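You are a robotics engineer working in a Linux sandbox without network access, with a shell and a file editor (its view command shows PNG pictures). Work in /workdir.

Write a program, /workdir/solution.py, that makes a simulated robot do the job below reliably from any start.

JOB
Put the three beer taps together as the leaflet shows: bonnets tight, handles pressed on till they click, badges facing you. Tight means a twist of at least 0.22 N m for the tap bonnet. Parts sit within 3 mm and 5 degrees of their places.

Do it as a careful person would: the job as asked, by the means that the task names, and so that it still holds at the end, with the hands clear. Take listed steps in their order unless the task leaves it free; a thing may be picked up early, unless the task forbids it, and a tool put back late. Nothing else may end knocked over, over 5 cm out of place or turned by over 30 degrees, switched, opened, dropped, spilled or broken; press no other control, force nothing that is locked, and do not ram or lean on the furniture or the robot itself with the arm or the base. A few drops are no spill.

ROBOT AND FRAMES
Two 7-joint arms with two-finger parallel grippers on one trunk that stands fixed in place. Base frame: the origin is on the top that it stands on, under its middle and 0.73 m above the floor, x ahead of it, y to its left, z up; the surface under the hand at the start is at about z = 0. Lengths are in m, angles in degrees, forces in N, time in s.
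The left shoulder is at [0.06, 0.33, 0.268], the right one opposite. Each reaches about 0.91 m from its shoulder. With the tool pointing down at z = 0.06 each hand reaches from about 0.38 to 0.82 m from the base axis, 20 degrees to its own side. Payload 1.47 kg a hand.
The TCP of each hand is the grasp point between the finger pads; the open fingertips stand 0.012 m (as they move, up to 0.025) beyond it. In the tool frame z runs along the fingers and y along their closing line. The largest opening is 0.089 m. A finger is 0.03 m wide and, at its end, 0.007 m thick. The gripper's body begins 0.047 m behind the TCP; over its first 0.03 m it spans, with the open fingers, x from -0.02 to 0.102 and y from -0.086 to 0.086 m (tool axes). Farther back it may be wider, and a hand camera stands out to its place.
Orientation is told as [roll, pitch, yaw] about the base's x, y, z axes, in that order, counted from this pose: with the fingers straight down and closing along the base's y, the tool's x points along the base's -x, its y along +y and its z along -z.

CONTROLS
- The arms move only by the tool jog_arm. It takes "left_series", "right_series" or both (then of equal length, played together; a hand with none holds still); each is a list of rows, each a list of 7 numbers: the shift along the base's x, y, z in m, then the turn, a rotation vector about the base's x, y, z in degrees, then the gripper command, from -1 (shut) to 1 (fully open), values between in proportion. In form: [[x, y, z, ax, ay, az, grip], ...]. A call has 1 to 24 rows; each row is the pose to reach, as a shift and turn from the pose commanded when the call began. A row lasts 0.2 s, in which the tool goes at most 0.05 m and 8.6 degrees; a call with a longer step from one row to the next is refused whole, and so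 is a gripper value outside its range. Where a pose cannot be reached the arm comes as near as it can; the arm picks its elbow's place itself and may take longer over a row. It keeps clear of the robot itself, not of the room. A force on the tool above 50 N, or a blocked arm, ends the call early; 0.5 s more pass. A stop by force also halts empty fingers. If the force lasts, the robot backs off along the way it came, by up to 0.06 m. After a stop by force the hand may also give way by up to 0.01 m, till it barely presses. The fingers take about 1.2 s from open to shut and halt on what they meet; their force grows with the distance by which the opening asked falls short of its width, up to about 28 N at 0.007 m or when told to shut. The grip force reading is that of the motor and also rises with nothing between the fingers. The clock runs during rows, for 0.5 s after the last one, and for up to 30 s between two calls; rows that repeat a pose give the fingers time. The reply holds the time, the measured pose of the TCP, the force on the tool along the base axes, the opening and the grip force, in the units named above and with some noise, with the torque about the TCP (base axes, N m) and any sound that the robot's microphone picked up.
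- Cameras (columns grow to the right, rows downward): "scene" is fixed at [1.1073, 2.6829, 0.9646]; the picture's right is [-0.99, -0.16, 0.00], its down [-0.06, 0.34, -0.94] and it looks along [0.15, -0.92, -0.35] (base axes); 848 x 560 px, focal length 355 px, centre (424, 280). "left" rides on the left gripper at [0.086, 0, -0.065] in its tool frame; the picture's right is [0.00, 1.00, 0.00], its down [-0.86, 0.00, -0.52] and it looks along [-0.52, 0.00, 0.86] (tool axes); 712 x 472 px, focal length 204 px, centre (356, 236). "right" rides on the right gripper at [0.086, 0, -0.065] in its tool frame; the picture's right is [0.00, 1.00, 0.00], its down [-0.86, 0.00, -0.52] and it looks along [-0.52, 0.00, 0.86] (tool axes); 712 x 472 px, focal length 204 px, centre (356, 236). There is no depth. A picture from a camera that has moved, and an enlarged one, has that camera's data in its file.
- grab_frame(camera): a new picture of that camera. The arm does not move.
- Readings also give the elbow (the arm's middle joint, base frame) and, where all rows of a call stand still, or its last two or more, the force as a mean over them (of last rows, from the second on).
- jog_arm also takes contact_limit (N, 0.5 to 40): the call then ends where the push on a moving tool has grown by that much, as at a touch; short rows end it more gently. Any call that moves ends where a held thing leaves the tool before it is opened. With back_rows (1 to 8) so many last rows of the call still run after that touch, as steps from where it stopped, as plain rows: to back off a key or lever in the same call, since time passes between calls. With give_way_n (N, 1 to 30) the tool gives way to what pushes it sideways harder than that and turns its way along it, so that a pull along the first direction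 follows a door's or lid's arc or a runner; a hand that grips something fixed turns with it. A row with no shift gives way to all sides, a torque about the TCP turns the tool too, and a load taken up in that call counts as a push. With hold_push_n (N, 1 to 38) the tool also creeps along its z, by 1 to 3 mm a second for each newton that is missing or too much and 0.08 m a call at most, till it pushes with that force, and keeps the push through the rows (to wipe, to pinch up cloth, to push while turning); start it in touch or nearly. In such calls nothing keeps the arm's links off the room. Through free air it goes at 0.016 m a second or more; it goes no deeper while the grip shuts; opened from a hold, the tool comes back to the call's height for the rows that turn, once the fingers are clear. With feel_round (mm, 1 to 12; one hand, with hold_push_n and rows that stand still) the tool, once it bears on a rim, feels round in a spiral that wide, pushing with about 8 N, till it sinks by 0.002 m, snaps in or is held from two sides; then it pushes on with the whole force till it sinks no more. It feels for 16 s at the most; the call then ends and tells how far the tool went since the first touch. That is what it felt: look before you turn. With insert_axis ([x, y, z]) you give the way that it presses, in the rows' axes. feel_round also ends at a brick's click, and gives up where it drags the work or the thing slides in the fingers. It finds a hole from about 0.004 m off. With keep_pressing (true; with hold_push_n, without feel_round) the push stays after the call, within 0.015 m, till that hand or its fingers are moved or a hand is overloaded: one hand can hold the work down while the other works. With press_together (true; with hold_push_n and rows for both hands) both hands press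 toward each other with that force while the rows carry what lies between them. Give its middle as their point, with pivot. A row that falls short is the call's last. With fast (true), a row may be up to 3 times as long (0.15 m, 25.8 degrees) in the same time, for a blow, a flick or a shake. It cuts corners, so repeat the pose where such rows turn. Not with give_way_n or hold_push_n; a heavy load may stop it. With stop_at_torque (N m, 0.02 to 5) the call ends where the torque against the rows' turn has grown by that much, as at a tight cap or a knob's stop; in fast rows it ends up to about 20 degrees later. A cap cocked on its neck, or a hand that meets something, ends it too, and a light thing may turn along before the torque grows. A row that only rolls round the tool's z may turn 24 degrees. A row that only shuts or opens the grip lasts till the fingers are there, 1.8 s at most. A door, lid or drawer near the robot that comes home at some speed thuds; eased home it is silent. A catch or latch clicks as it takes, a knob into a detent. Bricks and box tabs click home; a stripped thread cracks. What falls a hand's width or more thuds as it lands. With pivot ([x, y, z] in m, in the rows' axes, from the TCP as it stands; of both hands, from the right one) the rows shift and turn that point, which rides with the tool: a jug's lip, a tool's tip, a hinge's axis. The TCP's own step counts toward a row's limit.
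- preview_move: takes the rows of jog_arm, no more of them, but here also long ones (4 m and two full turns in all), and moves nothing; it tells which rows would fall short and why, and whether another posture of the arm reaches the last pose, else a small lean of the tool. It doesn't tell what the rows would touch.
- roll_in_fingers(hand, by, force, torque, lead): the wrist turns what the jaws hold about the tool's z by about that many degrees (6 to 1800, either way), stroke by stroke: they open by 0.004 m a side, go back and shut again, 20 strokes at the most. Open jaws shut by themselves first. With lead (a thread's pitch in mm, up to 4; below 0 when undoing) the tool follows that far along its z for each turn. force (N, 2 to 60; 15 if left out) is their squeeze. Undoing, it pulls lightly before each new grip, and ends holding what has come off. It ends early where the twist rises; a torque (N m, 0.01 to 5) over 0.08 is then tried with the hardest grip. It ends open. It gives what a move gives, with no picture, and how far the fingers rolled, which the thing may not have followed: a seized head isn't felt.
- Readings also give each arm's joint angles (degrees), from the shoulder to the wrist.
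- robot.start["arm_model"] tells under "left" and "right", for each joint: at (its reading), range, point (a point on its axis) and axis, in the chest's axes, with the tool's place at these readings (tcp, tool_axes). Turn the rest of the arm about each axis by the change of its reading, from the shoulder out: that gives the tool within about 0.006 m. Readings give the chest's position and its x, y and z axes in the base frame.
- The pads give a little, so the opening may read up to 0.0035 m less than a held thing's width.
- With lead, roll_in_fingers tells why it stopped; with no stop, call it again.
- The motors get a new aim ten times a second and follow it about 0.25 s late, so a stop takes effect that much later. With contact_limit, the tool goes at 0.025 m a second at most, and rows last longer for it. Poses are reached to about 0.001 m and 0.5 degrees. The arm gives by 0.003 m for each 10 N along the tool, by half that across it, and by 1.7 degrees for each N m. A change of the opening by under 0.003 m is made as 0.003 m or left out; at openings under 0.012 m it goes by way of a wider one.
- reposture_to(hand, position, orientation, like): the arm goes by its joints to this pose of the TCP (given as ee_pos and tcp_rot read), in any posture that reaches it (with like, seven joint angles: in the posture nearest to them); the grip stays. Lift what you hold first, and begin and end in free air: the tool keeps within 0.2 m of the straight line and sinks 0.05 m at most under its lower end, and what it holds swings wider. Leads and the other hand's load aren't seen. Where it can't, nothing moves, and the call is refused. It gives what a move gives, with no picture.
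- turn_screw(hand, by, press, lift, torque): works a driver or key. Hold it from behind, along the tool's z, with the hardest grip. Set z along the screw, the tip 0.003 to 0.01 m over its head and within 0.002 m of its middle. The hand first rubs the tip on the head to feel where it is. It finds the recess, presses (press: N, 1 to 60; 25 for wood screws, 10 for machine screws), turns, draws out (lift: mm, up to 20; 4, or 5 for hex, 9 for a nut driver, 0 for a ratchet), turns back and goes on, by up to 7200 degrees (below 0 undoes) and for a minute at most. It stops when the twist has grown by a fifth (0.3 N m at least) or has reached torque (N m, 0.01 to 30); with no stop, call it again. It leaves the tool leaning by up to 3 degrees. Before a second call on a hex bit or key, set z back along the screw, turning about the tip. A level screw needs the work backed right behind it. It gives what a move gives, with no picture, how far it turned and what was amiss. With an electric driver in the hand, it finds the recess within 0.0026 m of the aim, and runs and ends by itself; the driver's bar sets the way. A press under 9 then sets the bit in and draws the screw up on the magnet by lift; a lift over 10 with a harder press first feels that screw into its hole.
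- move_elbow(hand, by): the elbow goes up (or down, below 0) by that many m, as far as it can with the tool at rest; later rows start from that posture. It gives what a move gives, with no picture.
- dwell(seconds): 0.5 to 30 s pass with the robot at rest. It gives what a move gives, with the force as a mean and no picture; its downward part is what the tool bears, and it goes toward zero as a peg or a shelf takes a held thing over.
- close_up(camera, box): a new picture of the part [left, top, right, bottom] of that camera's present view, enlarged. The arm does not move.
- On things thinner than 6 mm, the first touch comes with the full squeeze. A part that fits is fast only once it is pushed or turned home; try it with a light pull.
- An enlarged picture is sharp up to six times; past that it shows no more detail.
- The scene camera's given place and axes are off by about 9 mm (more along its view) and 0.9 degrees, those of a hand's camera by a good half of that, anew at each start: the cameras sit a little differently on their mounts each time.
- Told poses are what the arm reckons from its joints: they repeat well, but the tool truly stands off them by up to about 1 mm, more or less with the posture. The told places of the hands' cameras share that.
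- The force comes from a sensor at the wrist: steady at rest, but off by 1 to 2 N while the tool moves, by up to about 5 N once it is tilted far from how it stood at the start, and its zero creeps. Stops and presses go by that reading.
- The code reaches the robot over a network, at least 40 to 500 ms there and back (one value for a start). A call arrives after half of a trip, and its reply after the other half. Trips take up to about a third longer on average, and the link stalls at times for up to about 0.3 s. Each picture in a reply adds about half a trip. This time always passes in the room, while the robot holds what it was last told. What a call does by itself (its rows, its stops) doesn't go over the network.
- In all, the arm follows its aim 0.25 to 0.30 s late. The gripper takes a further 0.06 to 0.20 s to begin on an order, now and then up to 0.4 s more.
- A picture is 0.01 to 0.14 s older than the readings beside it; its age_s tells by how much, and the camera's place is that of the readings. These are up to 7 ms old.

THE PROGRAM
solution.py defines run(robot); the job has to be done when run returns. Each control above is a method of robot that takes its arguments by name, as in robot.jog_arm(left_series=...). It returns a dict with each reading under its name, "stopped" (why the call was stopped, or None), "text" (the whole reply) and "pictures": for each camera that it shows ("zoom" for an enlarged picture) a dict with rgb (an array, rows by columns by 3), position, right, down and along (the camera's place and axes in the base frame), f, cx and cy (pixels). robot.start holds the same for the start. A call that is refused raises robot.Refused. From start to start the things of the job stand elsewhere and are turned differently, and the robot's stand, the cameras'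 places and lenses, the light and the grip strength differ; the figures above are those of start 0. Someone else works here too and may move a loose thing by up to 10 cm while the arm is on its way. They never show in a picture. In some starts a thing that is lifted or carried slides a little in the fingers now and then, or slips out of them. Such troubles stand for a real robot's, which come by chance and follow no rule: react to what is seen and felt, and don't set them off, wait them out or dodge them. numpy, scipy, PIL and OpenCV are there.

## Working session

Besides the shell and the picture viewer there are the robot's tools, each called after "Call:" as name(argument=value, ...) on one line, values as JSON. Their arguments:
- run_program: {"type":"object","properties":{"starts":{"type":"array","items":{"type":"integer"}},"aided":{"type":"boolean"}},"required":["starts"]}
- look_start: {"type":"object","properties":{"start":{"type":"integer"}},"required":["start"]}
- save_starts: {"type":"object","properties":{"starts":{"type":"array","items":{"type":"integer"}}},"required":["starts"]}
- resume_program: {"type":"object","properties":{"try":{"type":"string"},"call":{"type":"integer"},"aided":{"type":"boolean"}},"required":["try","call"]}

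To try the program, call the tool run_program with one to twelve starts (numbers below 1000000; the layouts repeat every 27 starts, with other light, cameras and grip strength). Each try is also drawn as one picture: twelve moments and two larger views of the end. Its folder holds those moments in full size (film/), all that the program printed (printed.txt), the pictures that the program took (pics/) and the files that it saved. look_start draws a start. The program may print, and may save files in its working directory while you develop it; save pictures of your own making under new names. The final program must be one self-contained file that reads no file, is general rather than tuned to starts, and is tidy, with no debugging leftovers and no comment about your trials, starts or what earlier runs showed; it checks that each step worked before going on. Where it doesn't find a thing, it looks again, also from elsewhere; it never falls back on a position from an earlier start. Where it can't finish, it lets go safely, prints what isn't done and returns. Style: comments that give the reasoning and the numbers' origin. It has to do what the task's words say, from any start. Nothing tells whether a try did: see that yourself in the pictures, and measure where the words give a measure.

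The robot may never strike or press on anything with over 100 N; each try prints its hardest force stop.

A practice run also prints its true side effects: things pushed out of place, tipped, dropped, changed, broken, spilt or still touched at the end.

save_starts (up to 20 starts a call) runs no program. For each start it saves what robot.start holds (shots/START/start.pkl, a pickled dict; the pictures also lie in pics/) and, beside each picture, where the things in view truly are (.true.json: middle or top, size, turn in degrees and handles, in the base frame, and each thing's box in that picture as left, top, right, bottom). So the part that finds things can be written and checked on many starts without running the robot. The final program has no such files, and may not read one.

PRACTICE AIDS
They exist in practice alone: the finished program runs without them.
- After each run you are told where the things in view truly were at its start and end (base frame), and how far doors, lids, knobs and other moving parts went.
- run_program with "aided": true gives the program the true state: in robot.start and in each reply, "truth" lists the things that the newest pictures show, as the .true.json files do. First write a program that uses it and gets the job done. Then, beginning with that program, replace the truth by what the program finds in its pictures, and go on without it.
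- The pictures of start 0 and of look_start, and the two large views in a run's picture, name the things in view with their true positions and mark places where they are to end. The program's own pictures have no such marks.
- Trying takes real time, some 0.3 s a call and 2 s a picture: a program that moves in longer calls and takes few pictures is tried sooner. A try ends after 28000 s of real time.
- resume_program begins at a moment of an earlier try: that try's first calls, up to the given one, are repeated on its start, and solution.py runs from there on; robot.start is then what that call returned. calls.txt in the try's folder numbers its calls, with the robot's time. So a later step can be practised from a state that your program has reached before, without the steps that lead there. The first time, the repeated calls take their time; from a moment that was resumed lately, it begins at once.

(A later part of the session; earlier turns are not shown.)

```bash
cd /workdir; cat dev/src/0_head.py dev/src/1_shapes.py dev/src/2_vision.py
```

```text
"""Put the three beer taps together with the left arm, as the leaflet shows.

The hand camera is first calibrated on the scene itself. The font, the loose parts and the
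leaflet's colours are then found in its pictures, and the parts go on in the leaflet's order:
pistons, seals, bonnets, collars, handles, badges. Each part is measured from close by before it
is taken, is guided home by force, and is looked at again once the fingers are off it. A part that
has gone from its place or out of the fingers is searched for and, if need be, stood up again.

Lengths are in m, angles in degrees and forces in N. Sizes of the parts and of the font were
measured on them in enlarged pictures; those of the robot come from its description and its
arm_model.
"""
import collections
import contextlib
import functools
import itertools

import cv2
import numpy as np
from scipy.optimize import least_squares
from scipy.spatial.transform import Rotation


# ------------------------------------------------------------------------------------------------
# Geometry
# ------------------------------------------------------------------------------------------------

UP = np.array([0.0, 0.0, 1.0])


def turn(vector):
    """Rotation matrix of a rotation vector in degrees."""
    return Rotation.from_rotvec(np.asarray(vector, float), degrees=True).as_matrix()


def turn_between(start, end):
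    """Rotation vector in degrees that takes the axes start to the axes end."""
    return Rotation.from_matrix(end @ start.T).as_rotvec(degrees=True)


def unit(v):
    return v / np.maximum(np.linalg.norm(v, axis=-1, keepdims=True), 1e-12)


def norm(v):
    return float(np.linalg.norm(v))


def heading(v):
    """The angle of a vector about the vertical, from the base's x."""
    return float(np.degrees(np.arctan2(v[1], v[0])))


def wrapped(angle, near=0.0):
    """The same angle, within half a turn of another."""
    return (angle - near + 180) % 360 - 180 + near


class Pose:
    """A place and three axes (the columns of a matrix)."""

    def __init__(self, place, axes=np.eye(3)):
        self.place = np.array(place, float)
        self.axes = np.array(axes, float)

    def outer(self, points):
        """Points of this frame, told in the frame around it."""
        return np.asarray(points, float) @ self.axes.T + self.place

    def inner(self, points):
        """Points of the frame around it, told in this frame."""
        return (np.asarray(points, float) - self.place) @ self.axes

    def __matmul__(self, other):
        return Pose(self.outer(other.place), self.axes @ other.axes)

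    def inverse(self):
        return Pose(self.inner(np.zeros(3)), self.axes.T)

    def shifted(self, shift):
        return Pose(self.place + shift, self.axes)

    def tilt(self):
        """The angle of the z axis from the vertical."""
        return float(np.degrees(np.arccos(np.clip(self.axes[2, 2], -1, 1))))


def level_grid(middle, half, height, step):
    """Points of a level grid, rows along x and columns along y."""
    xs, ys = (m + np.arange(-h, h + step / 2, step) for m, h in zip(middle, half))
    return np.stack(np.broadcast_arrays(xs[:, None], ys[None], height), -1)


def circle(radius, height, count):
    """Points and tangents of a circle about z."""
    angle = np.linspace(0, 2 * np.pi, count, endpoint=False)
    cos, sin = np.cos(angle), np.sin(angle)
    return np.c_[radius * cos, radius * sin, np.full(count, height)], np.c_[-sin, cos, 0 * sin]


def line(start, end, count):
    """Points and tangents of a straight edge, without its corners."""
    start, end = np.array(start, float), np.array(end, float)
    share = np.linspace(0.12, 0.88, count)[:, None]
    return start + share * (end - start), np.tile(unit(end - start), (count, 1))


def joined(curves):
    return np.vstack([c[0] for c in curves]), np.vstack([c[1] for c in curves])


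# ------------------------------------------------------------------------------------------------
# The things of the job. A part's frame has its origin under its foot and z along its axis.
# ------------------------------------------------------------------------------------------------

class Turned:
    """A turned part, given by its outline as (radius, height) and by what shows as edges.

    circles are crisp from all round, brims are rounded and show only against the background,
    under lists circles seen only from below, sides the heights between which the flank shows,
    and bore the radius and depth of a hollow in the foot.
    """

    def __init__(self, outline, circles, brims=(), under=(), sides=(), bore=(0, 0)):
        self.radii, self.heights = np.array(outline, float).T
        self.height, self.radius = self.heights[-1], self.radii.max()
        self.circles, self.brims, self.under = (
            [circle(r, z, int(24 + 2400 * r)) for r, z in group]
            for group in (circles, brims, under))
        self.sides, self.bore = sides, bore

    def contains(self, points):
        radius, z = np.hypot(points[..., 0], points[..., 1]), points[..., 2]
        solid = radius < np.interp(z, self.heights, self.radii, left=0, right=0) - 1e-5
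        return solid & ((radius > self.bore[0]) | (z > self.bore[1]))

    def surface(self):
        """Points on the skin, closer together than a finger is wide, for keeping clear of it."""
        heights = np.linspace(0, self.height, int(2 + self.height / 0.012))
        radii = np.interp(heights, self.heights, self.radii)
        return np.vstack([circle(r, z, 12)[0] for r, z in zip(radii, heights)])

    def box(self):
        return [-self.radius, -self.radius, 0], [self.radius, self.radius, self.height]

    def curves(self, eye):
        curves = self.circles + self.under * bool(eye[2] < 0)
        for points, tangents in self.brims:
            far = ((eye - points)[:, :2] * points[:, :2]).sum(axis=1) < 0
            outline = far == (eye[2] > points[0, 2])
            curves.append((points[outline], tangents[outline]))
        away, bearing = np.hypot(eye[0], eye[1]), np.arctan2(eye[1], eye[0])
        for low, high in self.sides:
            # A cone's outline lies where its tangent plane passes through the eye.
            r0, r1 = np.interp([low, high], self.heights, self.radii)
            reach = r0 + (r1 - r0) / (high - low) * (eye[2] - low)
            if abs(reach) < away:
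                for angle in bearing + np.array([-1, 1]) * np.arccos(reach / away):
                    out = np.array([np.cos(angle), np.sin(angle), 0])
                    curves.append(line(r0 * out + low * UP, r1 * out + high * UP,
                                       int(4 + 500 * (high - low))))
        return joined(curves)

    def edges(self, eye):
        """Points and tangents of the edges seen from eye, all in the part's own frame."""
        points, tangents = self.curves(eye)
        steps = np.geomspace(0.0003, 0.1, 40)[:, None]
        sight = points[:, None] + steps * unit(eye - points)[:, None]
        seen = ~self.contains(sight).any(axis=1)
        return points[seen], tangents[seen]


class Badge(Turned):
    """A disc on a flat tab; x is the way that the print faces."""

    def __init__(self):
        self.height, self.radius, self.middle = 0.079, 0.03, 0.049
        rims = [circle(0.0297, x, 64) for x in (-0.0037, 0.0037)]
        self.circles = [(p[:, [2, 0, 1]] + self.middle * UP, t[:, [2, 0, 1]]) for p, t in rims]

    def contains(self, points):
        off_middle = np.hypot(points[..., 1], points[..., 2] - self.middle)
        return (off_middle < 0.0296) & (abs(points[..., 0]) < 0.0036)

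    def surface(self):
        return np.vstack([points[::3] for points, _ in self.circles]
                         + [[[0, 0, self.middle], [0, -0.01, 0], [0, 0.01, 0]]])

    def box(self):
        return [-0.004, -self.radius, 0], [0.004, self.radius, self.height]

    def curves(self, eye):
        curves = list(self.circles)
        away = np.hypot(eye[1], eye[2] - self.middle)
        bearing = np.arctan2(eye[2] - self.middle, eye[1])
        for angle in bearing + np.array([-1, 1]) * np.arccos(min(1, self.radius / away)):
            y, z = self.radius * np.cos(angle), self.middle + self.radius * np.sin(angle)
            curves.append(line([-0.003, y, z], [0.003, y, z], 10))
        return joined(curves)


class Socket:
    """The top of a badge's socket: its slot and its outer edge, in the plane z = 0."""

    def __init__(self):
        curves = []
        for x, y in ((0.0037, 0.0107), (0.0075, 0.0157)):
            ends = [(-x, -y, 0), (x, -y, 0), (x, y, 0), (-x, y, 0), (-x, -y, 0)]
            curves += [line(a, b, 12) for a, b in zip(ends, ends[1:])]
        self.curves = joined(curves)

    def edges(self, _eye):
        return self.curves


SHAPES = {
    'piston': Turned([(0.008, 0), (0.008, 0.0294), (0.0045, 0.03), (0.0045, 0.075),
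                      (0.0033, 0.077)],
                     circles=[(0.008, 0.0083), (0.008, 0.0199), (0.008, 0.0223), (0.0033, 0.077)],
                     brims=[(0.0081, 0.0294)], under=[(0.0074, 0)],
                     sides=[(0.01, 0.0294), (0.034, 0.075)]),
    'seal': Turned([(0.0109, 0), (0.0109, 0.0085), (0.0104, 0.009)],
                   circles=[(0.011, 0.0004), (0.005, 0.009)], brims=[(0.0109, 0.0085)],
                   under=[(0.005, 0)], sides=[(0, 0.0085)]),
    # The bonnet's flank mirrors what is round it, so only its end faces give edges.
    'bonnet': Turned([(0.0174, 0), (0.0174, 0.0204), (0.0168, 0.021)],
                     circles=[(0.0174, 0.0204), (0.0053, 0.021)],
                     under=[(0.0174, 0), (0.0148, 0), (0.0053, 0.018)], bore=(0.0149, 0.0181)),
    'collar': Turned([(0.01, 0), (0.01, 0.0113), (0.0093, 0.012)],
                     circles=[(0.01, 0.0005), (0.005, 0.012)], brims=[(0.01, 0.0113)],
                     under=[(0.005, 0)], sides=[(0, 0.0113)]),
    'handle': Turned([(0.0087, 0), (0.0089, 0.021), (0.0101, 0.04), (0.0118, 0.06),
                      (0.0125, 0.075), (0.0123, 0.079), (0.009, 0.082)],
                     circles=[(0.0087, 0)], brims=[(0.0123, 0.079)],
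                     sides=[(0, 0.021), (0.021, 0.04), (0.04, 0.06), (0.06, 0.075)]),
    'badge': Badge(),
    # Marks to aim at, each with its origin on its top: a piston's stem, a tap's rim, a socket.
    'stem': Turned([(0.0045, -0.022), (0.0045, -0.002), (0.0033, 0)], circles=[(0.0033, 0)],
                   sides=[(-0.012, -0.002)]),
    'rim': Turned([(0.0134, -0.001), (0.0134, 0)], circles=[(0.0134, 0), (0.0084, 0)]),
    'socket': Socket(),
}

# The font's frame has its origin on the counter under the middle tap and x out of its front.
BOARD = 0.008                           # thickness of the boards that the parts stand on
TRAY = 0.016                            # top of the drip tray
RIM = 0.106                             # height of the taps' open rims
PITCH = 0.09                            # from tap to tap
SOCKET_BACK, SOCKET_TOP = 0.07, 0.117   # a badge's socket: behind its tap, above the counter
STEM_TOP = 0.047                        # a seated piston's end above the rim
COLOURS = ('teal', 'orange', 'purple')


class Part:
    """A part, posed in the base frame or, while it is held, in the tool's."""

    def __init__(self, kind, colour, pose):
        self.kind, self.colour, self.pose = kind, colour, pose
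        self.shape = SHAPES[kind]

    def middle(self):
        return self.pose.outer(self.shape.height / 2 * UP)

    def extent(self):
        """Half the size of a picture, round the middle, that takes in the part."""
        return max(0.45 * self.shape.height, self.shape.radius) + 0.012

    def surface(self):
        return self.pose.outer(self.shape.surface())


# ------------------------------------------------------------------------------------------------
# Measuring in pictures
# ------------------------------------------------------------------------------------------------

class Shot:
    """One picture of the hand camera, with the camera's pose corrected for its mount.

    fingers holds the corners of boxes round the fingers, whose part of the picture is left out.
    """

    def __init__(self, picture, mount, fingers=()):
        self.rgb = np.ascontiguousarray(picture['rgb'])
        # The square root evens out the contrast of edges in light and in shade.
        self.soft = cv2.GaussianBlur(16 * np.sqrt(self.rgb.astype(np.float32) + 4), (0, 0), 0.7)
        self.f = picture['f']
        # The told centre counts from the first pixel's corner, OpenCV from its middle.
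        self.centre = np.array([picture['cx'], picture['cy']]) - 0.5
        self.size = np.array(self.rgb.shape[1::-1])
        axes = np.array([picture['right'], picture['down'], picture['along']], float).T
        self.told = Pose(picture['position'], Rotation.from_matrix(axes).as_matrix())
        self.fingers = fingers
        self.correct(mount)

    def correct(self, mount):
        self.camera = self.told @ mount
        self.hidden = self.covered(self.fingers)

    def covered(self, things):
        """A mask of the pixels that these things, each a cloud of points, take up."""
        mask = np.zeros(self.rgb.shape[:2], np.uint8)
        for points in things:
            outline = np.clip(self.pixels(points), -2e4, 2e4).astype(np.int32)
            cv2.fillConvexPoly(mask, cv2.convexHull(outline), 1)
        return mask

    def pixels(self, points):
        inner = self.camera.inner(points)
        return self.centre + self.f * inner[..., :2] / np.maximum(inner[..., 2:], 1e-3)

    def rays(self, pixels):
        flat = (np.asarray(pixels, float) - self.centre) / self.f
        return unit(np.concatenate([flat, np.ones_like(flat[..., :1])], -1)) @ self.camera.axes.T

    def scale(self, points):
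        """Pixels to the metre at these points."""
        return self.f / np.linalg.norm(points - self.camera.place, axis=-1)

    def shows(self, pixels, margin=3):
        inside = ((pixels > margin) & (pixels < self.size - 1 - margin)).all(axis=-1)
        return inside & (self.sample(self.hidden, pixels) == 0)

    def edges(self, shape, pose):
        """A shape's edges in view: the points on it, their pixels and the edges' directions."""
        points, tangents = shape.edges(pose.inner(self.camera.place))
        pixels = self.pixels(pose.outer(points))
        return points, pixels, unit(self.pixels(pose.outer(points + 1e-4 * tangents)) - pixels)

    @staticmethod
    def sample(image, pixels):
        pixels = np.atleast_2d(pixels).astype(np.float32)
        if pixels.ndim == 2:
            return Shot.sample(image, pixels[None])[0]
        return cv2.remap(image, pixels[..., 0], pixels[..., 1], cv2.INTER_LINEAR,
                         borderMode=cv2.BORDER_REPLICATE)


def find_mount(shots):
    """The camera's true pose in its told frame.

    The camera sits some 5 mm and half a degree off its told place, far more than the parts' fits
    allow. The right correction is the one with which the rays to a mark seen in two pictures meet.
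    """
    sift = cv2.SIFT_create(3000, contrastThreshold=0.015, enable_precise_upscale=True)
    marks = []
    for shot in shots:
        keys, looks = sift.detectAndCompute(cv2.cvtColor(shot.rgb, cv2.COLOR_RGB2GRAY), None)
        flat = (np.array([key.pt for key in keys]) - shot.centre) / shot.f
        marks.append((unit(np.c_[flat, np.ones(len(flat))]), looks))
    pairs = []
    for i, j in itertools.combinations(range(len(shots)), 2):
        if norm(shots[i].told.place - shots[j].told.place) > 0.03:
            for best, second in cv2.BFMatcher().knnMatch(marks[i][1], marks[j][1], k=2):
                if best.distance < 0.72 * second.distance:  # the usual test for a unique match
                    pairs.append([i, j, *marks[i][0][best.queryIdx], *marks[j][0][best.trainIdx]])
    pairs = np.array(pairs)
    # The fingers ride with the camera, so their marks stay put in the picture and tell nothing.
    pairs = pairs[np.linalg.norm(pairs[:, 2:5] - pairs[:, 5:8], axis=1) > 0.02]
    first, second = pairs[:, :2].astype(int).T
    told_axes = np.array([shot.told.axes for shot in shots])
    told_eyes = np.array([shot.told.place for shot in shots])
    focal = np.array([shot.f for shot in shots])
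    to_pixels = np.sqrt(2) / np.hypot(1 / focal[first], 1 / focal[second])

    def misses(x):
        """By how many pixels the rays pass each other, for a shift in mm and a turn."""
        axes, eyes = told_axes @ turn(x[3:]), told_eyes + told_axes @ x[:3] / 1000
        a = np.einsum('nij,nj->ni', axes[first], pairs[:, 2:5])
        b = np.einsum('nij,nj->ni', axes[second], pairs[:, 5:8])
        base = unit(eyes[second] - eyes[first])
        spread = (np.cross(base, a) ** 2 + np.cross(base, b) ** 2).sum(axis=1)
        return to_pixels * (np.cross(a, b) * base).sum(axis=1) / np.sqrt(spread)

    def fitted(x):
        for scale in (2, 1, 0.5):
            x = least_squares(misses, x, loss='cauchy', f_scale=scale, max_nfev=30).x
        return x

    # False matches make local minima, so the fit starts from 6 mm to either side as well.
    x = min(map(fitted, np.vstack([np.zeros(6), 6 * np.eye(3, 6), -6 * np.eye(3, 6)])),
            key=lambda x: np.log1p(np.minimum(misses(x) ** 2, 9)).sum())
    return Pose(x[:3] / 1000, turn(x[3:]))


def grain(image, faint):
    """Each pixel's edge as cosine and sine of twice its normal's angle, so that light to dark
    and dark to light count alike. Slopes well under faint count for little, all others as 1."""
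    down, right = cv2.Sobel(image, -1, 0, 1) / 8, cv2.Sobel(image, -1, 1, 0) / 8
    dd, rr, dr = (down * down).sum(-1), (right * right).sum(-1), (down * right).sum(-1)
    return np.dstack([dd - rr, 2 * dr]) / (dd + rr + faint ** 2)[..., None]


def ring_scores(shots, grid, radii):
    """For each point of a level grid, how well circles of these radii about it show."""
    step = grid[1, 0, 0] - grid[0, 0, 0]
    reach = int(max(radii) / step) + 2
    x, y = np.mgrid[-reach:reach + 1, -reach:reach + 1]
    weight = sum(np.exp(-((np.hypot(x, y) - r / step) / 0.9) ** 2) / np.sqrt(r) for r in radii)
    weight, angle = weight / weight.sum(), 2 * np.arctan2(y, x)
    total, count = 0.0, 0.0
    for shot in shots:
        pixels = shot.pixels(grid)
        edges = grain(cv2.GaussianBlur(shot.sample(shot.soft, pixels), (0, 0), 0.6), 6)
        score = (cv2.filter2D(edges[..., 0], -1, weight * np.cos(angle))
                 + cv2.filter2D(edges[..., 1], -1, weight * np.sin(angle)))
        # A view counts in full once it has more than a pixel for each millimetre.
        vote = shot.shows(pixels, 10) * np.minimum(1, shot.scale(grid) / 1200) ** 2
        total, count = total + vote * score, count + vote
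    return total / (count + 0.2)


def peaks(grid, scores, apart, most):
    """The best points of a grid with their scores, no two nearer than apart."""
    scores, found = scores.copy(), []
    for _ in range(most):
        at = np.unravel_index(scores.argmax(), scores.shape)
        found.append((grid[at], float(scores[at])))
        scores[np.linalg.norm(grid - grid[at], axis=-1) < apart] = -np.inf
    return found


def nearest_edges(shot, pixels, along, span):
    """Look across each expected edge for the real one: its pixels, normals, and if it is there."""
    normals = along[:, ::-1] * [-1, 1]
    offsets = np.arange(-np.ceil(span) - 1, np.ceil(span) + 1.1, 0.5)
    across = pixels[:, None] + offsets[:, None] * normals[:, None]
    profile = sum(shot.sample(shot.soft, across + k * along[:, None]) for k in (-1, 0, 1)) / 3
    slope = np.linalg.norm(profile[:, 2:] - profile[:, :-2], axis=2)
    left, mid, right = slope[:, :-2], slope[:, 1:-1], slope[:, 2:]
    offsets = offsets[2:-2]
    # Of the slope's crests the strong and near one wins; a parabola places it between samples.
    merit = np.sqrt(mid) * np.exp(-0.5 * (offsets / span) ** 2) * (mid >= left) * (mid > right)
    best = np.arange(len(merit)), merit.argmax(axis=1)
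    bend = np.minimum(left[best] - 2 * mid[best] + right[best], -1e-6)
    offset = offsets[best[1]] + 0.25 * (left[best] - right[best]) / bend
    # A slope of 4 levels a pixel stands out from the cameras' grain.
    return pixels + offset[:, None] * normals, normals, merit[best] > np.sqrt(4)


def fit_edges(shots, shape, posed, spread, reaches):
    """Fit a shape to the edges in the pictures; gives its pose and the share of edges that fit.

    posed makes a pose from some numbers, and spread tells how far from 0 each is likely to lie.
    Edges are looked for within each of the reaches in turn, so the fit goes from coarse to fine.
    """
    spread = np.array(spread, float)
    x, support = np.zeros(len(spread)), 0.0
    for reach in reaches:
        pose, found, total = posed(x * spread), [], 0
        for shot in shots:
            points, pixels, along = shot.edges(shape, pose)
            span = max(1.5, reach * shot.scale(pose.place))
            edge, normals, there = nearest_edges(shot, pixels, along, span)
            shown = shot.shows(pixels, 6)
            good = shown & there
            total += shown.sum()
            found.append((shot, points[good], edge[good], normals[good], span / 4))

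        def misses(x):
            pose = posed(x * spread)
            return np.concatenate([((shot.pixels(pose.outer(points)) - edge) * normals).sum(1) / fit
                                   for shot, points, edge, normals, fit in found])

        def softened(x):
            """Far misses are other edges, so their pull fades (a Cauchy loss)."""
            miss = misses(x)
            return np.r_[np.sign(miss) * np.sqrt(np.log1p(miss ** 2)), x]

        x = least_squares(softened, x, max_nfev=12).x
        support = (abs(misses(x)) < 1.5).sum() / max(total, 1)
    return posed(x * spread), float(support)
```

```bash
cd /workdir; cat dev/src/3_find.py dev/src/4_hand.py
```

```text
# ------------------------------------------------------------------------------------------------
# Finding the font and the parts that stand ready
# ------------------------------------------------------------------------------------------------

# Middle hue and half width in degrees, and the saturation from which the colour counts. They are
# the parts' own colours, widened for the cameras' colour cast.
HUES = {'teal': (170, 30, 0.2), 'orange': (24, 17, 0.36), 'purple': (292, 30, 0.25),
        'red': (4, 11, 0.5), 'brass': (39, 12, 0.48)}

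# Parts known by their ring-shaped top: its colour and the radius of its hole.
RINGS = {'seal': ('red', 0.005), 'collar': ('brass', 0.005), 'bonnet': ('grey', 0.0053)}

# Least score of a likely place, and least share of the edges, for a part to count as found. A
# real part shows 45 % of its edges and more (the rest mirror or melt into what is behind them).
LEAST_SCORE = {'piston': 0.12, 'seal': 0.2, 'collar': 0.2, 'bonnet': 0.3, 'handle': 0.2,
               'badge': 0.2}
LEAST_SUPPORT = 0.38

# How far to look for edges, step by step, when a place is known roughly and when it is known well.
ROUGH = 0.004, 0.002, 0.0012, 0.0007
FINE = 0.0015, 0.001, 0.0007


def tint(rgb, colour):
    """How much of this colour each pixel has, from 0 to 1."""
    hsv = cv2.cvtColor(rgb.reshape(1, -1, 3).astype(np.float32) / 255, cv2.COLOR_RGB2HSV)
    hue, saturation, value = np.moveaxis(hsv.reshape(rgb.shape), -1, 0)
    if colour == 'grey':
        return np.clip((0.35 - saturation) / 0.1, 0, 1)
    middle, width, least = HUES[colour]
    off = abs(wrapped(hue - middle)) / width
    # The brown counter has the hue of orange, so orange must be vivid as well.
    vivid = saturation * value / (0.4 if colour == 'orange' else 0.12)
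    return (np.clip(3 * (1 - off), 0, 1) * np.clip((saturation - least) / 0.12, 0, 1)
            * np.clip(vivid, 0, 1) ** 2)


def filled(shots, colour, points):
    """How surely each point lies inside a thing of this colour: all views must agree."""
    total, count = 0.0, 0.0
    for shot in shots:
        pixels = shot.pixels(points)
        shown = shot.shows(pixels)
        total = total + shown * np.log(0.1 + 0.9 * tint(shot.sample(shot.rgb, pixels), colour))
        count = count + shown
    return (count >= 2) * np.maximum(np.exp(total / np.maximum(count, 1)) - 0.1, 0) / 0.9


def contrast(image, inside, around):
    """Mean of an image under one mask less its mean under another, at every point."""
    kernel = inside / inside.sum() - around / around.sum()
    return cv2.filter2D(image.astype(np.float32), -1, kernel)


def standing(shots, kind, colour, middle, half, floor):
    """Likely poses of upright parts of a kind on a level surface, with their scores."""
    shape = SHAPES[kind]
    if kind in RINGS:
        colour, hole = RINGS[kind]
        grid = level_grid(middle, half, floor + shape.height, 0.001)
        face = circle((hole + shape.radius) / 2, 0, 16)[0]
        tops = peaks(grid, ring_scores(shots, grid, (hole, shape.radius)), 0.02, 10)
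        return [(Pose(top - shape.height * UP),
                 score * np.sqrt(filled(shots, colour, top + face).mean())) for top, score in tops]
    if kind == 'piston':
        # The end of the stem, right above the shoulder of the body.
        grid = level_grid(middle, half, floor, 0.001)
        scores = (ring_scores(shots, grid + shape.height * UP, (0.0035,))
                  + ring_scores(shots, grid + 0.0295 * UP, (shape.radius,))) / 2
        return [(Pose(foot), score) for foot, score in peaks(grid, scores, 0.01, 12)]
    # A handle and a badge share their colour. Cut level at the badge's middle and near the top,
    # the one is a disc and the other a bar, each with nothing round it.
    grid = level_grid(middle, half, floor, 0.002)
    x, y = np.mgrid[-24:25, -24:25] * 0.002
    waist, top = (filled(shots, colour, grid + z * UP) for z in (0.049, 0.074))
    if kind == 'handle':
        r = np.hypot(x, y)
        scores = (contrast(waist, r < 0.009, (r > 0.016) & (r < 0.028))
                  + contrast(top, r < 0.011, (r > 0.014) & (r < 0.022))) / 2
        return [(Pose(foot), score) for foot, score in peaks(grid, scores, 0.05, 2)]
    found = []
    for yaw in range(-90, 90, 4):
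        axes = turn(yaw * UP)
        deep, wide = (abs(x * axes[0, k] + y * axes[1, k]) for k in (0, 1))
        scores = 0.0
        for cut, half_width in ((waist, 0.028), (top, 0.015)):
            near = (deep < 0.014) & (wide < half_width + 0.012)
            apart = (deep > 0.007) | (wide > half_width + 0.003)
            scores = scores + contrast(cut, (deep < 0.004) & (wide < half_width), near & apart) / 2
        found += [(Pose(foot, axes), score) for foot, score in peaks(grid, scores, 0.05, 2)]
    found.sort(key=lambda f: -f[1])
    return found[:1] + [f for f in found if norm(f[0].place - found[0][0].place) > 0.05][:1]


def refined(shots, kind, pose, reaches=ROUGH):
    """An upright thing's pose fitted to its edges, and the share of them that is there."""
    return fit_edges(shots, SHAPES[kind],
                     lambda x: Pose(pose.place + x[:3], turn(x[3] * UP) @ pose.axes),
                     [0.003, 0.003, 0.003, 4], reaches)


def find_parts(shots, kind, colour, middle, half, floors):
    """The upright parts of a kind in an area: one of each colour, else up to three."""
    found = []
    for floor in floors:
        for pose, score in standing(shots, kind, colour, middle, half, floor):
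            if score > LEAST_SCORE[kind]:
                pose, support = refined(shots, kind, pose, ROUGH if colour else FINE)
                if support > LEAST_SUPPORT and abs(pose.place[2] - floor) < 0.005:
                    found.append((support * score, pose))
    parts = []
    for _, pose in sorted(found, key=lambda f: -f[0]):
        if all(norm(pose.place - part.pose.place) > 0.012 for part in parts):
            parts.append(Part(kind, colour, pose))
    return parts[:1 if colour else 3]


def find_font(shots, middle, half):
    """The font's pose, from three rims in a row with sockets behind them, or None."""
    grid = level_grid(middle, half, RIM, 0.001)
    rings = peaks(grid, ring_scores(shots, grid, (0.0137, 0.0084)), 0.03, 6)
    options = []
    for left, centre, right in itertools.permutations([p for p, s in rings if s > 0.25], 3):
        if abs(norm(right - left) - 2 * PITCH) < 0.004 and norm(left + right - 2 * centre) < 0.005:
            across = unit(right - left)
            font = Pose((left + centre + right) / 3 - RIM * UP,
                        np.c_[np.cross(across, UP), across, UP])
            sockets = [font @ Pose([-SOCKET_BACK, y, SOCKET_TOP]) for y in (-PITCH, 0, PITCH)]
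            options.append((sum(refined(shots, 'socket', s, FINE)[1] for s in sockets), font))
    return max(options, key=lambda o: o[0])[1] if options else None


def read_colours(shot, font):
    """The taps' colours from left to right as the leaflet's drawings show them, or None."""
    # The leaflet lies in shade, so ink is judged against the paper and at an even brightness.
    soft = cv2.GaussianBlur(shot.rgb.astype(np.float32), (0, 0), 0.8)
    height, width = soft.shape[:2]
    ink = soft / np.percentile(soft[height // 3:, width // 4:-width // 4], 70, axis=(0, 1))
    light = ink.max(axis=2)
    even = 200 * ink / (light[..., None] + 0.05)
    blobs = {}
    for colour in COLOURS:
        mask = (tint(even, colour) > 0.5) & (light > 0.12)
        _, _, stats, centres = cv2.connectedComponentsWithStats(mask.astype(np.uint8))
        blobs[colour] = [(c, area) for c, area in zip(centres, stats[:, 4]) if 15 < area < 4000]
    left, right = shot.pixels(font.outer([[-0.15, -0.1, 0.05], [-0.15, 0.1, 0.05]]))
    votes = {}
    # A drawing of the taps has three blobs of like size, evenly spaced in a row behind the font.
    for order in itertools.permutations(COLOURS):
        for trio in itertools.product(*(blobs[colour] for colour in order)):
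            (a, b, c), areas = zip(*trio)
            span = norm(c - a)
            if (max(areas) < 2 * min(areas) and span < 12 * np.sqrt(min(areas))
                    and (c - a) @ unit(right - left) > 0.8 * span
                    and norm(a + c - 2 * b) < 0.2 * span and (shot.rays(b) @ font.axes)[0] < 0):
                votes[order] = votes.get(order, 0) + min(areas)
    return max(votes, key=votes.get) if votes else None


def printed(shot, pose):
    """Whether the face of a badge on its x side bears the print.

    The print has a thin white ring near the rim, over 20 grey levels lighter than the ground on
    either side of it; the back is plain to within the picture's grain.
    """
    rings = [circle(r, 0.004, 60)[0][:, [2, 0, 1]] + SHAPES['badge'].middle * UP
             for r in np.arange(0.023, 0.0286, 0.0003)]
    pixels = shot.pixels(pose.outer(rings))
    light = shot.sample(shot.rgb, pixels).min(axis=2).astype(float)
    light = light[:, shot.shows(pixels).all(axis=0)]
    ridge = light[4:-4] - np.maximum(light[:-8], light[8:])
    print('   print', light.shape[1], light.shape[1] and np.median(ridge.max(axis=0)))  #dbg
    return light.shape[1] >= 15 and np.median(ridge.max(axis=0)) > 8


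# ------------------------------------------------------------------------------------------------
# Finding a part that has fallen or been moved
# ------------------------------------------------------------------------------------------------

def changes(before, after, grid, known):
    """How much each point of a level grid differs between two rounds of the same views.

    known holds clouds of points round things that are known to have come or gone. Shadows and
    reflections change in some views only, so the median over the views is taken.
    """
    cuts = []
    for old, new in zip(before, after):
        # Each is laid on the grid by its own pose, as the arm repeats a pose to half a degree only.
        then, now = old.pixels(grid), new.pixels(grid)
        change = np.linalg.norm(old.sample(old.soft, then) - new.sample(new.soft, now), axis=2)
        explained = cv2.dilate(new.covered(known), np.ones((5, 5), np.uint8))
        counts = old.shows(then) & new.shows(now) & (new.sample(explained, now) == 0)
        # Averaged over about the size of the smallest part.
        total, share = (cv2.GaussianBlur(a.astype(np.float32), (0, 0), 2.5)
                        for a in (change * counts, counts))
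        cuts.append(np.ma.array(total / np.maximum(share, 0.5), mask=share < 0.3))
    cuts = np.ma.array(cuts)
    return np.ma.median(cuts, axis=0).filled(0) * (cuts.count(axis=0) >= 2)


def flat_edges(shots, grid):
    """Where the counter shows an edge from above: of a board, a peg, the tray, or its own."""
    cuts = []
    for shot in shots:
        pixels = shot.pixels(grid)
        cuts.append(np.ma.array(shot.sample(shot.soft, pixels),
                                mask=np.dstack([~shot.shows(pixels)] * 3)))
    # The median wipes out what is tall, which shows at another place in each view.
    plan = cv2.GaussianBlur(np.ma.median(np.ma.array(cuts), axis=0).filled(0), (0, 0), 1)
    # The wood's grain stays under 15 levels from cell to cell; a board's edge has 40 and more.
    steps = cv2.morphologyEx(plan, cv2.MORPH_GRADIENT, np.ones((3, 3)))
    return np.linalg.norm(steps, axis=2) > 25


def resting_poses(kind):
    """The ways a part can rest, each with its middle above the origin and touching z = 0."""
    shape = SHAPES[kind]
    options = [np.eye(3)] + [turn([180, 0, 0])] * (kind == 'bonnet')
    # A seal and a collar are the same both ways up. The end of a long part moves far with its
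    # heading, so that is tried in finer steps.
    headings = range(0, 180 if kind in ('seal', 'collar') else 360, 6 if shape.height > 0.03 else 12)
    # On its side a handle rests on its foot and on its thick end, 3 degrees off level.
    options += [turn(h * UP) @ turn([0, 87 if kind == 'handle' else 90, 0]) for h in headings]
    return [Pose(-axes[:, 2] * shape.height / 2 * [1, 1, 0] - (shape.surface() @ axes[2]).min() * UP,
                 axes) for axes in options]


def find_fallen(shots, kind, spot):
    """The pose of a part that rests in any way near a spot, and the share of its edges there."""
    shape = SHAPES[kind]
    grid = level_grid(spot, [0.014 + 0.3 * shape.height] * 2, 0, 0.002).reshape(-1, 3)
    # Edges are smeared over 1 mm so that none is missed between the points of the grid.
    fields = [cv2.GaussianBlur(grain(shot.soft, 2), (0, 0), 0.001 * shot.scale(spot))
              for shot in shots]
    likely = []
    for rest, floor in itertools.product(resting_poses(kind), (0, BOARD, TRAY)):
        pose, total, count = rest.shifted(floor * UP), 0.0, 0
        for shot, field in zip(shots, fields):
            points, _, along = (a[::3] for a in shot.edges(shape, pose.shifted(spot * [1, 1, 0])))
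            wanted = np.c_[along[:, 0] ** 2 - along[:, 1] ** 2, -2 * along[:, 0] * along[:, 1]]
            seen = shot.sample(field, shot.pixels(grid[:, None] + pose.outer(points)))
            total, count = total + np.einsum('gpk,pk->g', seen, wanted), count + len(points)
        # Dividing by the root favours neither poses with few edges in view nor those with many.
        likely.append((total.max() / np.sqrt(count), pose.shifted(grid[total.argmax()])))
    found = []
    for _, pose in sorted(likely, key=lambda option: -option[0])[:10]:
        middle = pose.outer(shape.height / 2 * UP)

        def posed(x):
            swing = turn(x[3:])
            return Pose(middle + x[:3] + swing @ (pose.place - middle), swing @ pose.axes)

        # It may lean on an edge, so the tilt is free. The bonnet's flutes are 1 mm deep.
        pose, support = fit_edges(shots, shape, posed, [0.004] * 3 + [12] * 3,
                                  (0.004, 0.003, 0.002, 0.0013, 0.001))
        count = sum(len(shot.edges(shape, pose)[0]) for shot in shots)
        found.append((support * count ** 0.25, support, pose))
    print('   fallen', [('%.2f' % m, '%.2f' % s, int(p.tilt()), int(heading(p.axes[:, 2]))) for m, s, p in sorted(found, key=lambda f: -f[0])])  #dbg
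    _, support, pose = max(found, key=lambda f: f[0])
    return pose, support


# ------------------------------------------------------------------------------------------------
# The arm. The font and all parts are within the left arm's reach, so it works alone.
# ------------------------------------------------------------------------------------------------

SHOULDER = np.array([0.06, 0.33, 0.268])
UPPER_ARM, FOREARM = 0.298, 0.351
FULL_OPENING = 0.0889
FINGERS_DOWN = np.diag([-1.0, 1.0, -1.0])


class Trouble(Exception):
    """A step did not work; it may be tried again."""


class Blocked(Exception):
    """The arm itself met something; going on would only lean on it again."""


class Stance(Pose):
    """A pose of the tool: turned by yaw, with the wrist leant to the camera's side by lean.

    The fingers always close along a level line. yaw is not wrapped, since the wrist cannot turn
    all the way round.
    """

    def __init__(self, place, yaw, lean=0.0):
        super().__init__(place, turn(yaw * UP) @ turn([0, -lean, 0]) @ FINGERS_DOWN)
        self.yaw, self.lean = float(yaw), float(lean)

    def shifted(self, shift):
        return Stance(self.place + shift, self.yaw, self.lean)

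    def backed(self, distance):
        """The stance drawn back along the fingers."""
        return self.shifted(-distance * self.axes[:, 2])

    def path_to(self, goal, step, degrees):
        swing = np.hypot(goal.yaw - self.yaw, goal.lean - self.lean)
        count = int(np.ceil(max(norm(goal.place - self.place) / step, swing / degrees, 1e-6)))
        start, end = ([*s.place, s.yaw, s.lean] for s in (self, goal))
        return [Stance(v[:3], *v[3:]) for v in np.linspace(start, end, count + 1)[1:]]


def outward(place):
    """The yaw at which the camera is on the side away from the shoulder: mid-range for joint 7."""
    return heading(place - SHOULDER) - 180


def comfortable(stance):
    """Whether the arm holds this stance clear of the wall and with its wrist well in range.

    The arm keeps clear of itself only, and a wall and a window sill are close behind it. So its
    posture is worked out here, with the elbow straight above the line from shoulder to wrist.
    """
    tool = stance.axes[:, 2]
    flange = stance.place - 0.247 * tool - SHOULDER
    if np.hypot(flange[0], flange[1]) < 0.17:
        return False
    forearm = unit(flange * [1, 1, 0])
    for _ in range(5):
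        # The wrist's centre is 0.076 m off the tool's axis toward the forearm, hence the rounds.
        offset = unit(forearm - tool * (forearm @ tool))
        wrist = flange - 0.076 * offset
        reach, out = norm(wrist), unit(wrist * [1, 1, 0])
        if not 0.13 < reach < 0.63:
            return False
        rise = np.arcsin(wrist[2] / reach) + np.arccos(
            (UPPER_ARM ** 2 + reach ** 2 - FOREARM ** 2) / (2 * UPPER_ARM * reach))
        elbow = UPPER_ARM * (np.cos(rise) * out + np.sin(rise) * UP)
        # The forearm's axis points 12.75 degrees below the line from elbow to wrist.
        slope = np.arctan2((wrist - elbow)[2], (wrist - elbow) @ out) - np.radians(12.75)
        forearm = np.cos(slope) * out + np.sin(slope) * UP
    roll = np.degrees(np.arctan2(tool[1] * out[0] - tool[0] * out[1],
                                 tool @ (np.sin(slope) * out - np.cos(slope) * UP)))
    bend = np.degrees(np.arccos(forearm @ tool))
    twist = heading(offset @ stance.axes)
    # The elbow and its housing, 0.11 m to its side, stay 0.06 m and more from the wall at
    # x = -0.24. Swung far to the right, the shoulder's housing would turn toward the sill.
    elbow_x = SHOULDER[0] + elbow[0]
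    clear = elbow_x > -0.095 and elbow_x - 0.11 * out[1] > -0.18 and heading(out) > -35
    # With the wrist nearly straight, its joints spin for a small move of the tool.
    return (clear and bend > 15 and abs(roll) < 115 and abs(twist) < 158
            and abs(stance.yaw - outward(flange + SHOULDER)) < 158)


def fingertip(opening):
    """How far the fingertips stand beyond the TCP: they swing on links 0.055 m long."""
    return np.sqrt(0.055 ** 2 - (opening / 2 - 0.009) ** 2) - 0.03


@functools.cache
def hand_boxes(opening):
    """Boxes (low corner, high corner) round the hand in the tool frame: three for each finger,
    then the links, the gripper's body, the wrist and the camera."""
    tip, half = fingertip(opening), opening / 2
    finger = [((-0.015, half, tip - 0.012), (0.015, half + 0.008, tip)),
              ((-0.015, half, tip - 0.047), (0.015, half + 0.014, tip - 0.012)),
              ((-0.012, half, tip - 0.058), (0.012, half + 0.025, tip - 0.04))]
    other = [((a[0], -b[1], a[2]), (b[0], -a[1], b[2])) for a, b in finger]
    links = 0.056 + 0.35 * opening
    return np.array(finger + other + [
        ((-0.012, -links, -0.08), (0.012, links, max(tip - 0.07, -0.047) - 0.003)),
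        ((-0.02, -0.052, -0.077), (0.02, 0.052, -0.047)),
        ((-0.055, -0.055, -0.25), (0.045, 0.055, -0.077)),
        ((0.04, -0.018, -0.12), (0.11, 0.018, -0.056))])


def corners(box):
    return np.array(list(itertools.product(*zip(*box))))


def gap(points, boxes):
    """The least distance of any of the points from any of the boxes."""
    boxes = np.asarray(boxes, float)
    outside = np.maximum(boxes[:, None, 0] - points, points - boxes[:, None, 1])
    return float(np.sqrt((np.maximum(outside, 0) ** 2).sum(axis=2).min(initial=1.0)))


class Hand:
    """The left arm with its gripper and camera.

    pose is what the arm reads, stance what it is meant to hold, and aim the pose from which the
    robot counts the next rows.
    """

    def __init__(self, robot):
        self.robot = robot
        self.take(robot.start)
        self.stance = Stance(self.pose.place, wrapped(robot.start['left_tcp_rot'][2], -135))
        self.aim = self.pose
        self.opening = self.width
        self.holds = 0.0  # the width of what is carried
        self.clicks = 0
        self.zero = self.force
        self.mount = Pose(np.zeros(3))
        first = Shot(robot.start['pictures']['left'], self.mount)
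        self.camera = self.pose.inverse() @ first.told
        self.f, self.size = first.f, first.size

    def call(self, control, **arguments):
        try:
            return getattr(self.robot, control)(**arguments)
        except self.robot.Refused as refusal:
            raise Trouble(f'{control} was refused: {refusal}') from None

    def take(self, reply):
        self.reply = reply
        axes = Rotation.from_euler('xyz', reply['left_tcp_rot'], degrees=True).as_matrix()
        self.pose = Pose(reply['left_ee_pos'], axes @ FINGERS_DOWN)
        self.force = np.array(reply['left_force'])
        self.twist = reply['left_moment'][2]
        self.width = reply['left_width']

    def rows(self, stances):
        grip = np.clip(2 * self.opening / FULL_OPENING - 1, -1, 1)
        return [np.r_[s.place - self.aim.place, turn_between(self.aim.axes, s.axes), grip].tolist()
                for s in stances]

    def lost_hold(self):
        # The pads give by up to 0.0035 m.
        return self.width < self.holds - 0.004

    def jog(self, stances, **options):
        """Go through these stances; gives why the move was stopped, or None."""
        self.take(self.call('jog_arm', left_series=self.rows(stances), **options))
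        stopped = self.reply['stopped']
        self.clicks += 'snap' in self.reply['text'] or 'click' in self.reply['text']
        if stopped:
            near = min([self.stance] + stances,
                       key=lambda s: norm(turn_between(s.axes, self.pose.axes)))
            yaw = near.yaw + turn_between(near.axes, self.pose.axes)[2]
            self.stance, self.aim = Stance(self.pose.place, yaw, near.lean), self.pose
        else:
            self.stance = self.aim = stances[-1]
        if 'on something outside' in (stopped or ''):
            raise Blocked(stopped)
        if self.lost_hold():
            raise Trouble('the part left the fingers')
        return stopped

    def move(self, goal, step=0.035, **options):
        """Go straight to a stance; gives why the move was stopped, or None."""
        # Steps stay under a row's 0.05 m and 8.6 degrees; the last row repeats to come to rest.
        path = self.stance.path_to(goal, step, 7.5)
        for k in range(0, len(path), 20):
            rows = path[k:k + 20]
            stopped = self.jog(rows + rows[-1:], **options)
            if stopped:
                return stopped
        return None

    def go(self, goal, step=0.035):
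        """Go straight to a stance through free air."""
        for _ in range(2):
            stopped = self.move(goal, step)
            if stopped:
                raise Trouble(f'the arm was stopped: {stopped}')
            if norm(self.pose.place - goal.place) < 0.004:
                # In free air what is left is the arm's own error; half is made up next time.
                self.aim = Pose((self.aim.place + self.pose.place) / 2,
                                turn(turn_between(goal.axes, self.pose.axes) / 2) @ goal.axes)
                return
            self.stance, self.aim = Stance(self.pose.place, goal.yaw, goal.lean), self.pose
        raise Trouble('the arm fell short of its goal')

    def settle(self, goal):
        """Go to a stance to within 0.3 mm sideways, about the play in the parts' fits."""
        for _ in range(4):
            self.go(goal)
            if norm((self.pose.place - goal.place) * [1, 1, 0.4]) < 0.0003:
                return

    def tare(self):
        """Count the push from here: the sensor's zero creeps and changes with the lean."""
        self.zero = self.force

    def push(self):
        return self.force - self.zero

    def press(self, lowest, most, home=-1.0):
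        """Push straight down till the TCP is at the height lowest, the push reaches most, a click
        is heard, or the tool sinks no further once it is under the height home.

        Sideways it gives way to the push, so that a part is led by its guide and does not jam.
        """
        # The tool is pushed aside by 0.15 mm for each newton; along its axis, with the pads, 0.45.
        axis, clicks = self.pose.place + 0.00015 * self.push(), self.clicks
        for _ in range(40):
            push, height = self.push(), self.pose.place[2]
            if push[2] > most or height < lowest or self.clicks > clicks:
                return
            step = min(0.003, 0.00045 * (most - push[2]) + 0.0005)
            side = (0.6 * (axis - self.pose.place) + 0.0002 * push) * [1, 1, 0]
            stopped = self.jog([self.stance.shifted(side - step * UP)])
            if stopped or (height < home and height - self.pose.place[2] < 0.3 * step):
                return

    def ease_off(self):
        """Take the spring out of the arm, so that it does not jump when the fingers open."""
        self.jog([Stance(self.pose.place, self.stance.yaw, self.stance.lean)] * 2)

    def feel_round(self, millimetres):
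        """Spiral on a rim till the held part sinks in."""
        start = self.stance
        if not self.jog([start], hold_push_n=8, feel_round=millimetres, insert_axis=[0, 0, -1]):
            # Without a stop the arm stays sprung: it aims 0.6 mm a newton beyond where it reads.
            self.stance = Stance(self.pose.place, start.yaw, start.lean)
            self.aim = self.stance.shifted(-0.0006 * self.push())

    def untwist(self):
        """Undo the drift of joints 1 and 3 against each other, which turns the upper arm's
        housings toward the wall. Small steps keep the tool where it is."""
        for _ in range(4):
            joints = np.array(self.reply['left_joint angles'])
            if abs(joints[2]) < 18:
                return
            like = joints + np.clip(joints[2], -22, 22) * np.array([1, 0, -1, 0, 0, 0, 0])
            self.aim = self.pose
            self.take(self.call('reposture_to', hand='left', position=self.reply['left_ee_pos'],
                                orientation=self.reply['left_tcp_rot'], like=like.tolist()))

    def reaches(self, stances):
        return 'fall short' not in self.call('preview_move', left_series=self.rows(stances))['text']

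    def grip(self, opening):
        self.opening, self.holds = opening, 0.0
        self.jog([self.stance] * 2)

    def park_other(self):
        """Draw the right hand back to its own side, at its height, out of the left wrist's way."""
        shift = -0.15 - self.reply['right_ee_pos'][1]
        if shift < -0.01:
            rows = [[0, float(y), 0, 0, 0, 0, 1] for y in np.linspace(0, shift, 12)]
            self.take(self.call('jog_arm', right_series=rows))

    def look(self, at=None, extent=None):
        """A picture; if a point is given, enlarged to what lies within extent of it."""
        if at is None:
            picture = self.call('grab_frame', camera='left')['pictures']['left']
        else:
            inner = (self.pose @ self.camera @ self.mount).inner(at)
            zoom = np.clip(self.size[1] / 2 * norm(inner) / (self.f * extent), 1.2, 6)
            half = self.size / 2 / zoom
            middle = np.clip(self.size / 2 + self.f * inner[:2] / inner[2], half, self.size - half)
            box = [int(round(v)) for v in (*(middle - half), *(middle + half))]
            picture = self.call('close_up', camera='left', box=box)['pictures']['zoom']
        fingers = [self.pose.outer(corners(box)) for box in hand_boxes(self.width)[:6]]
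        return Shot(picture, self.mount, fingers)
```

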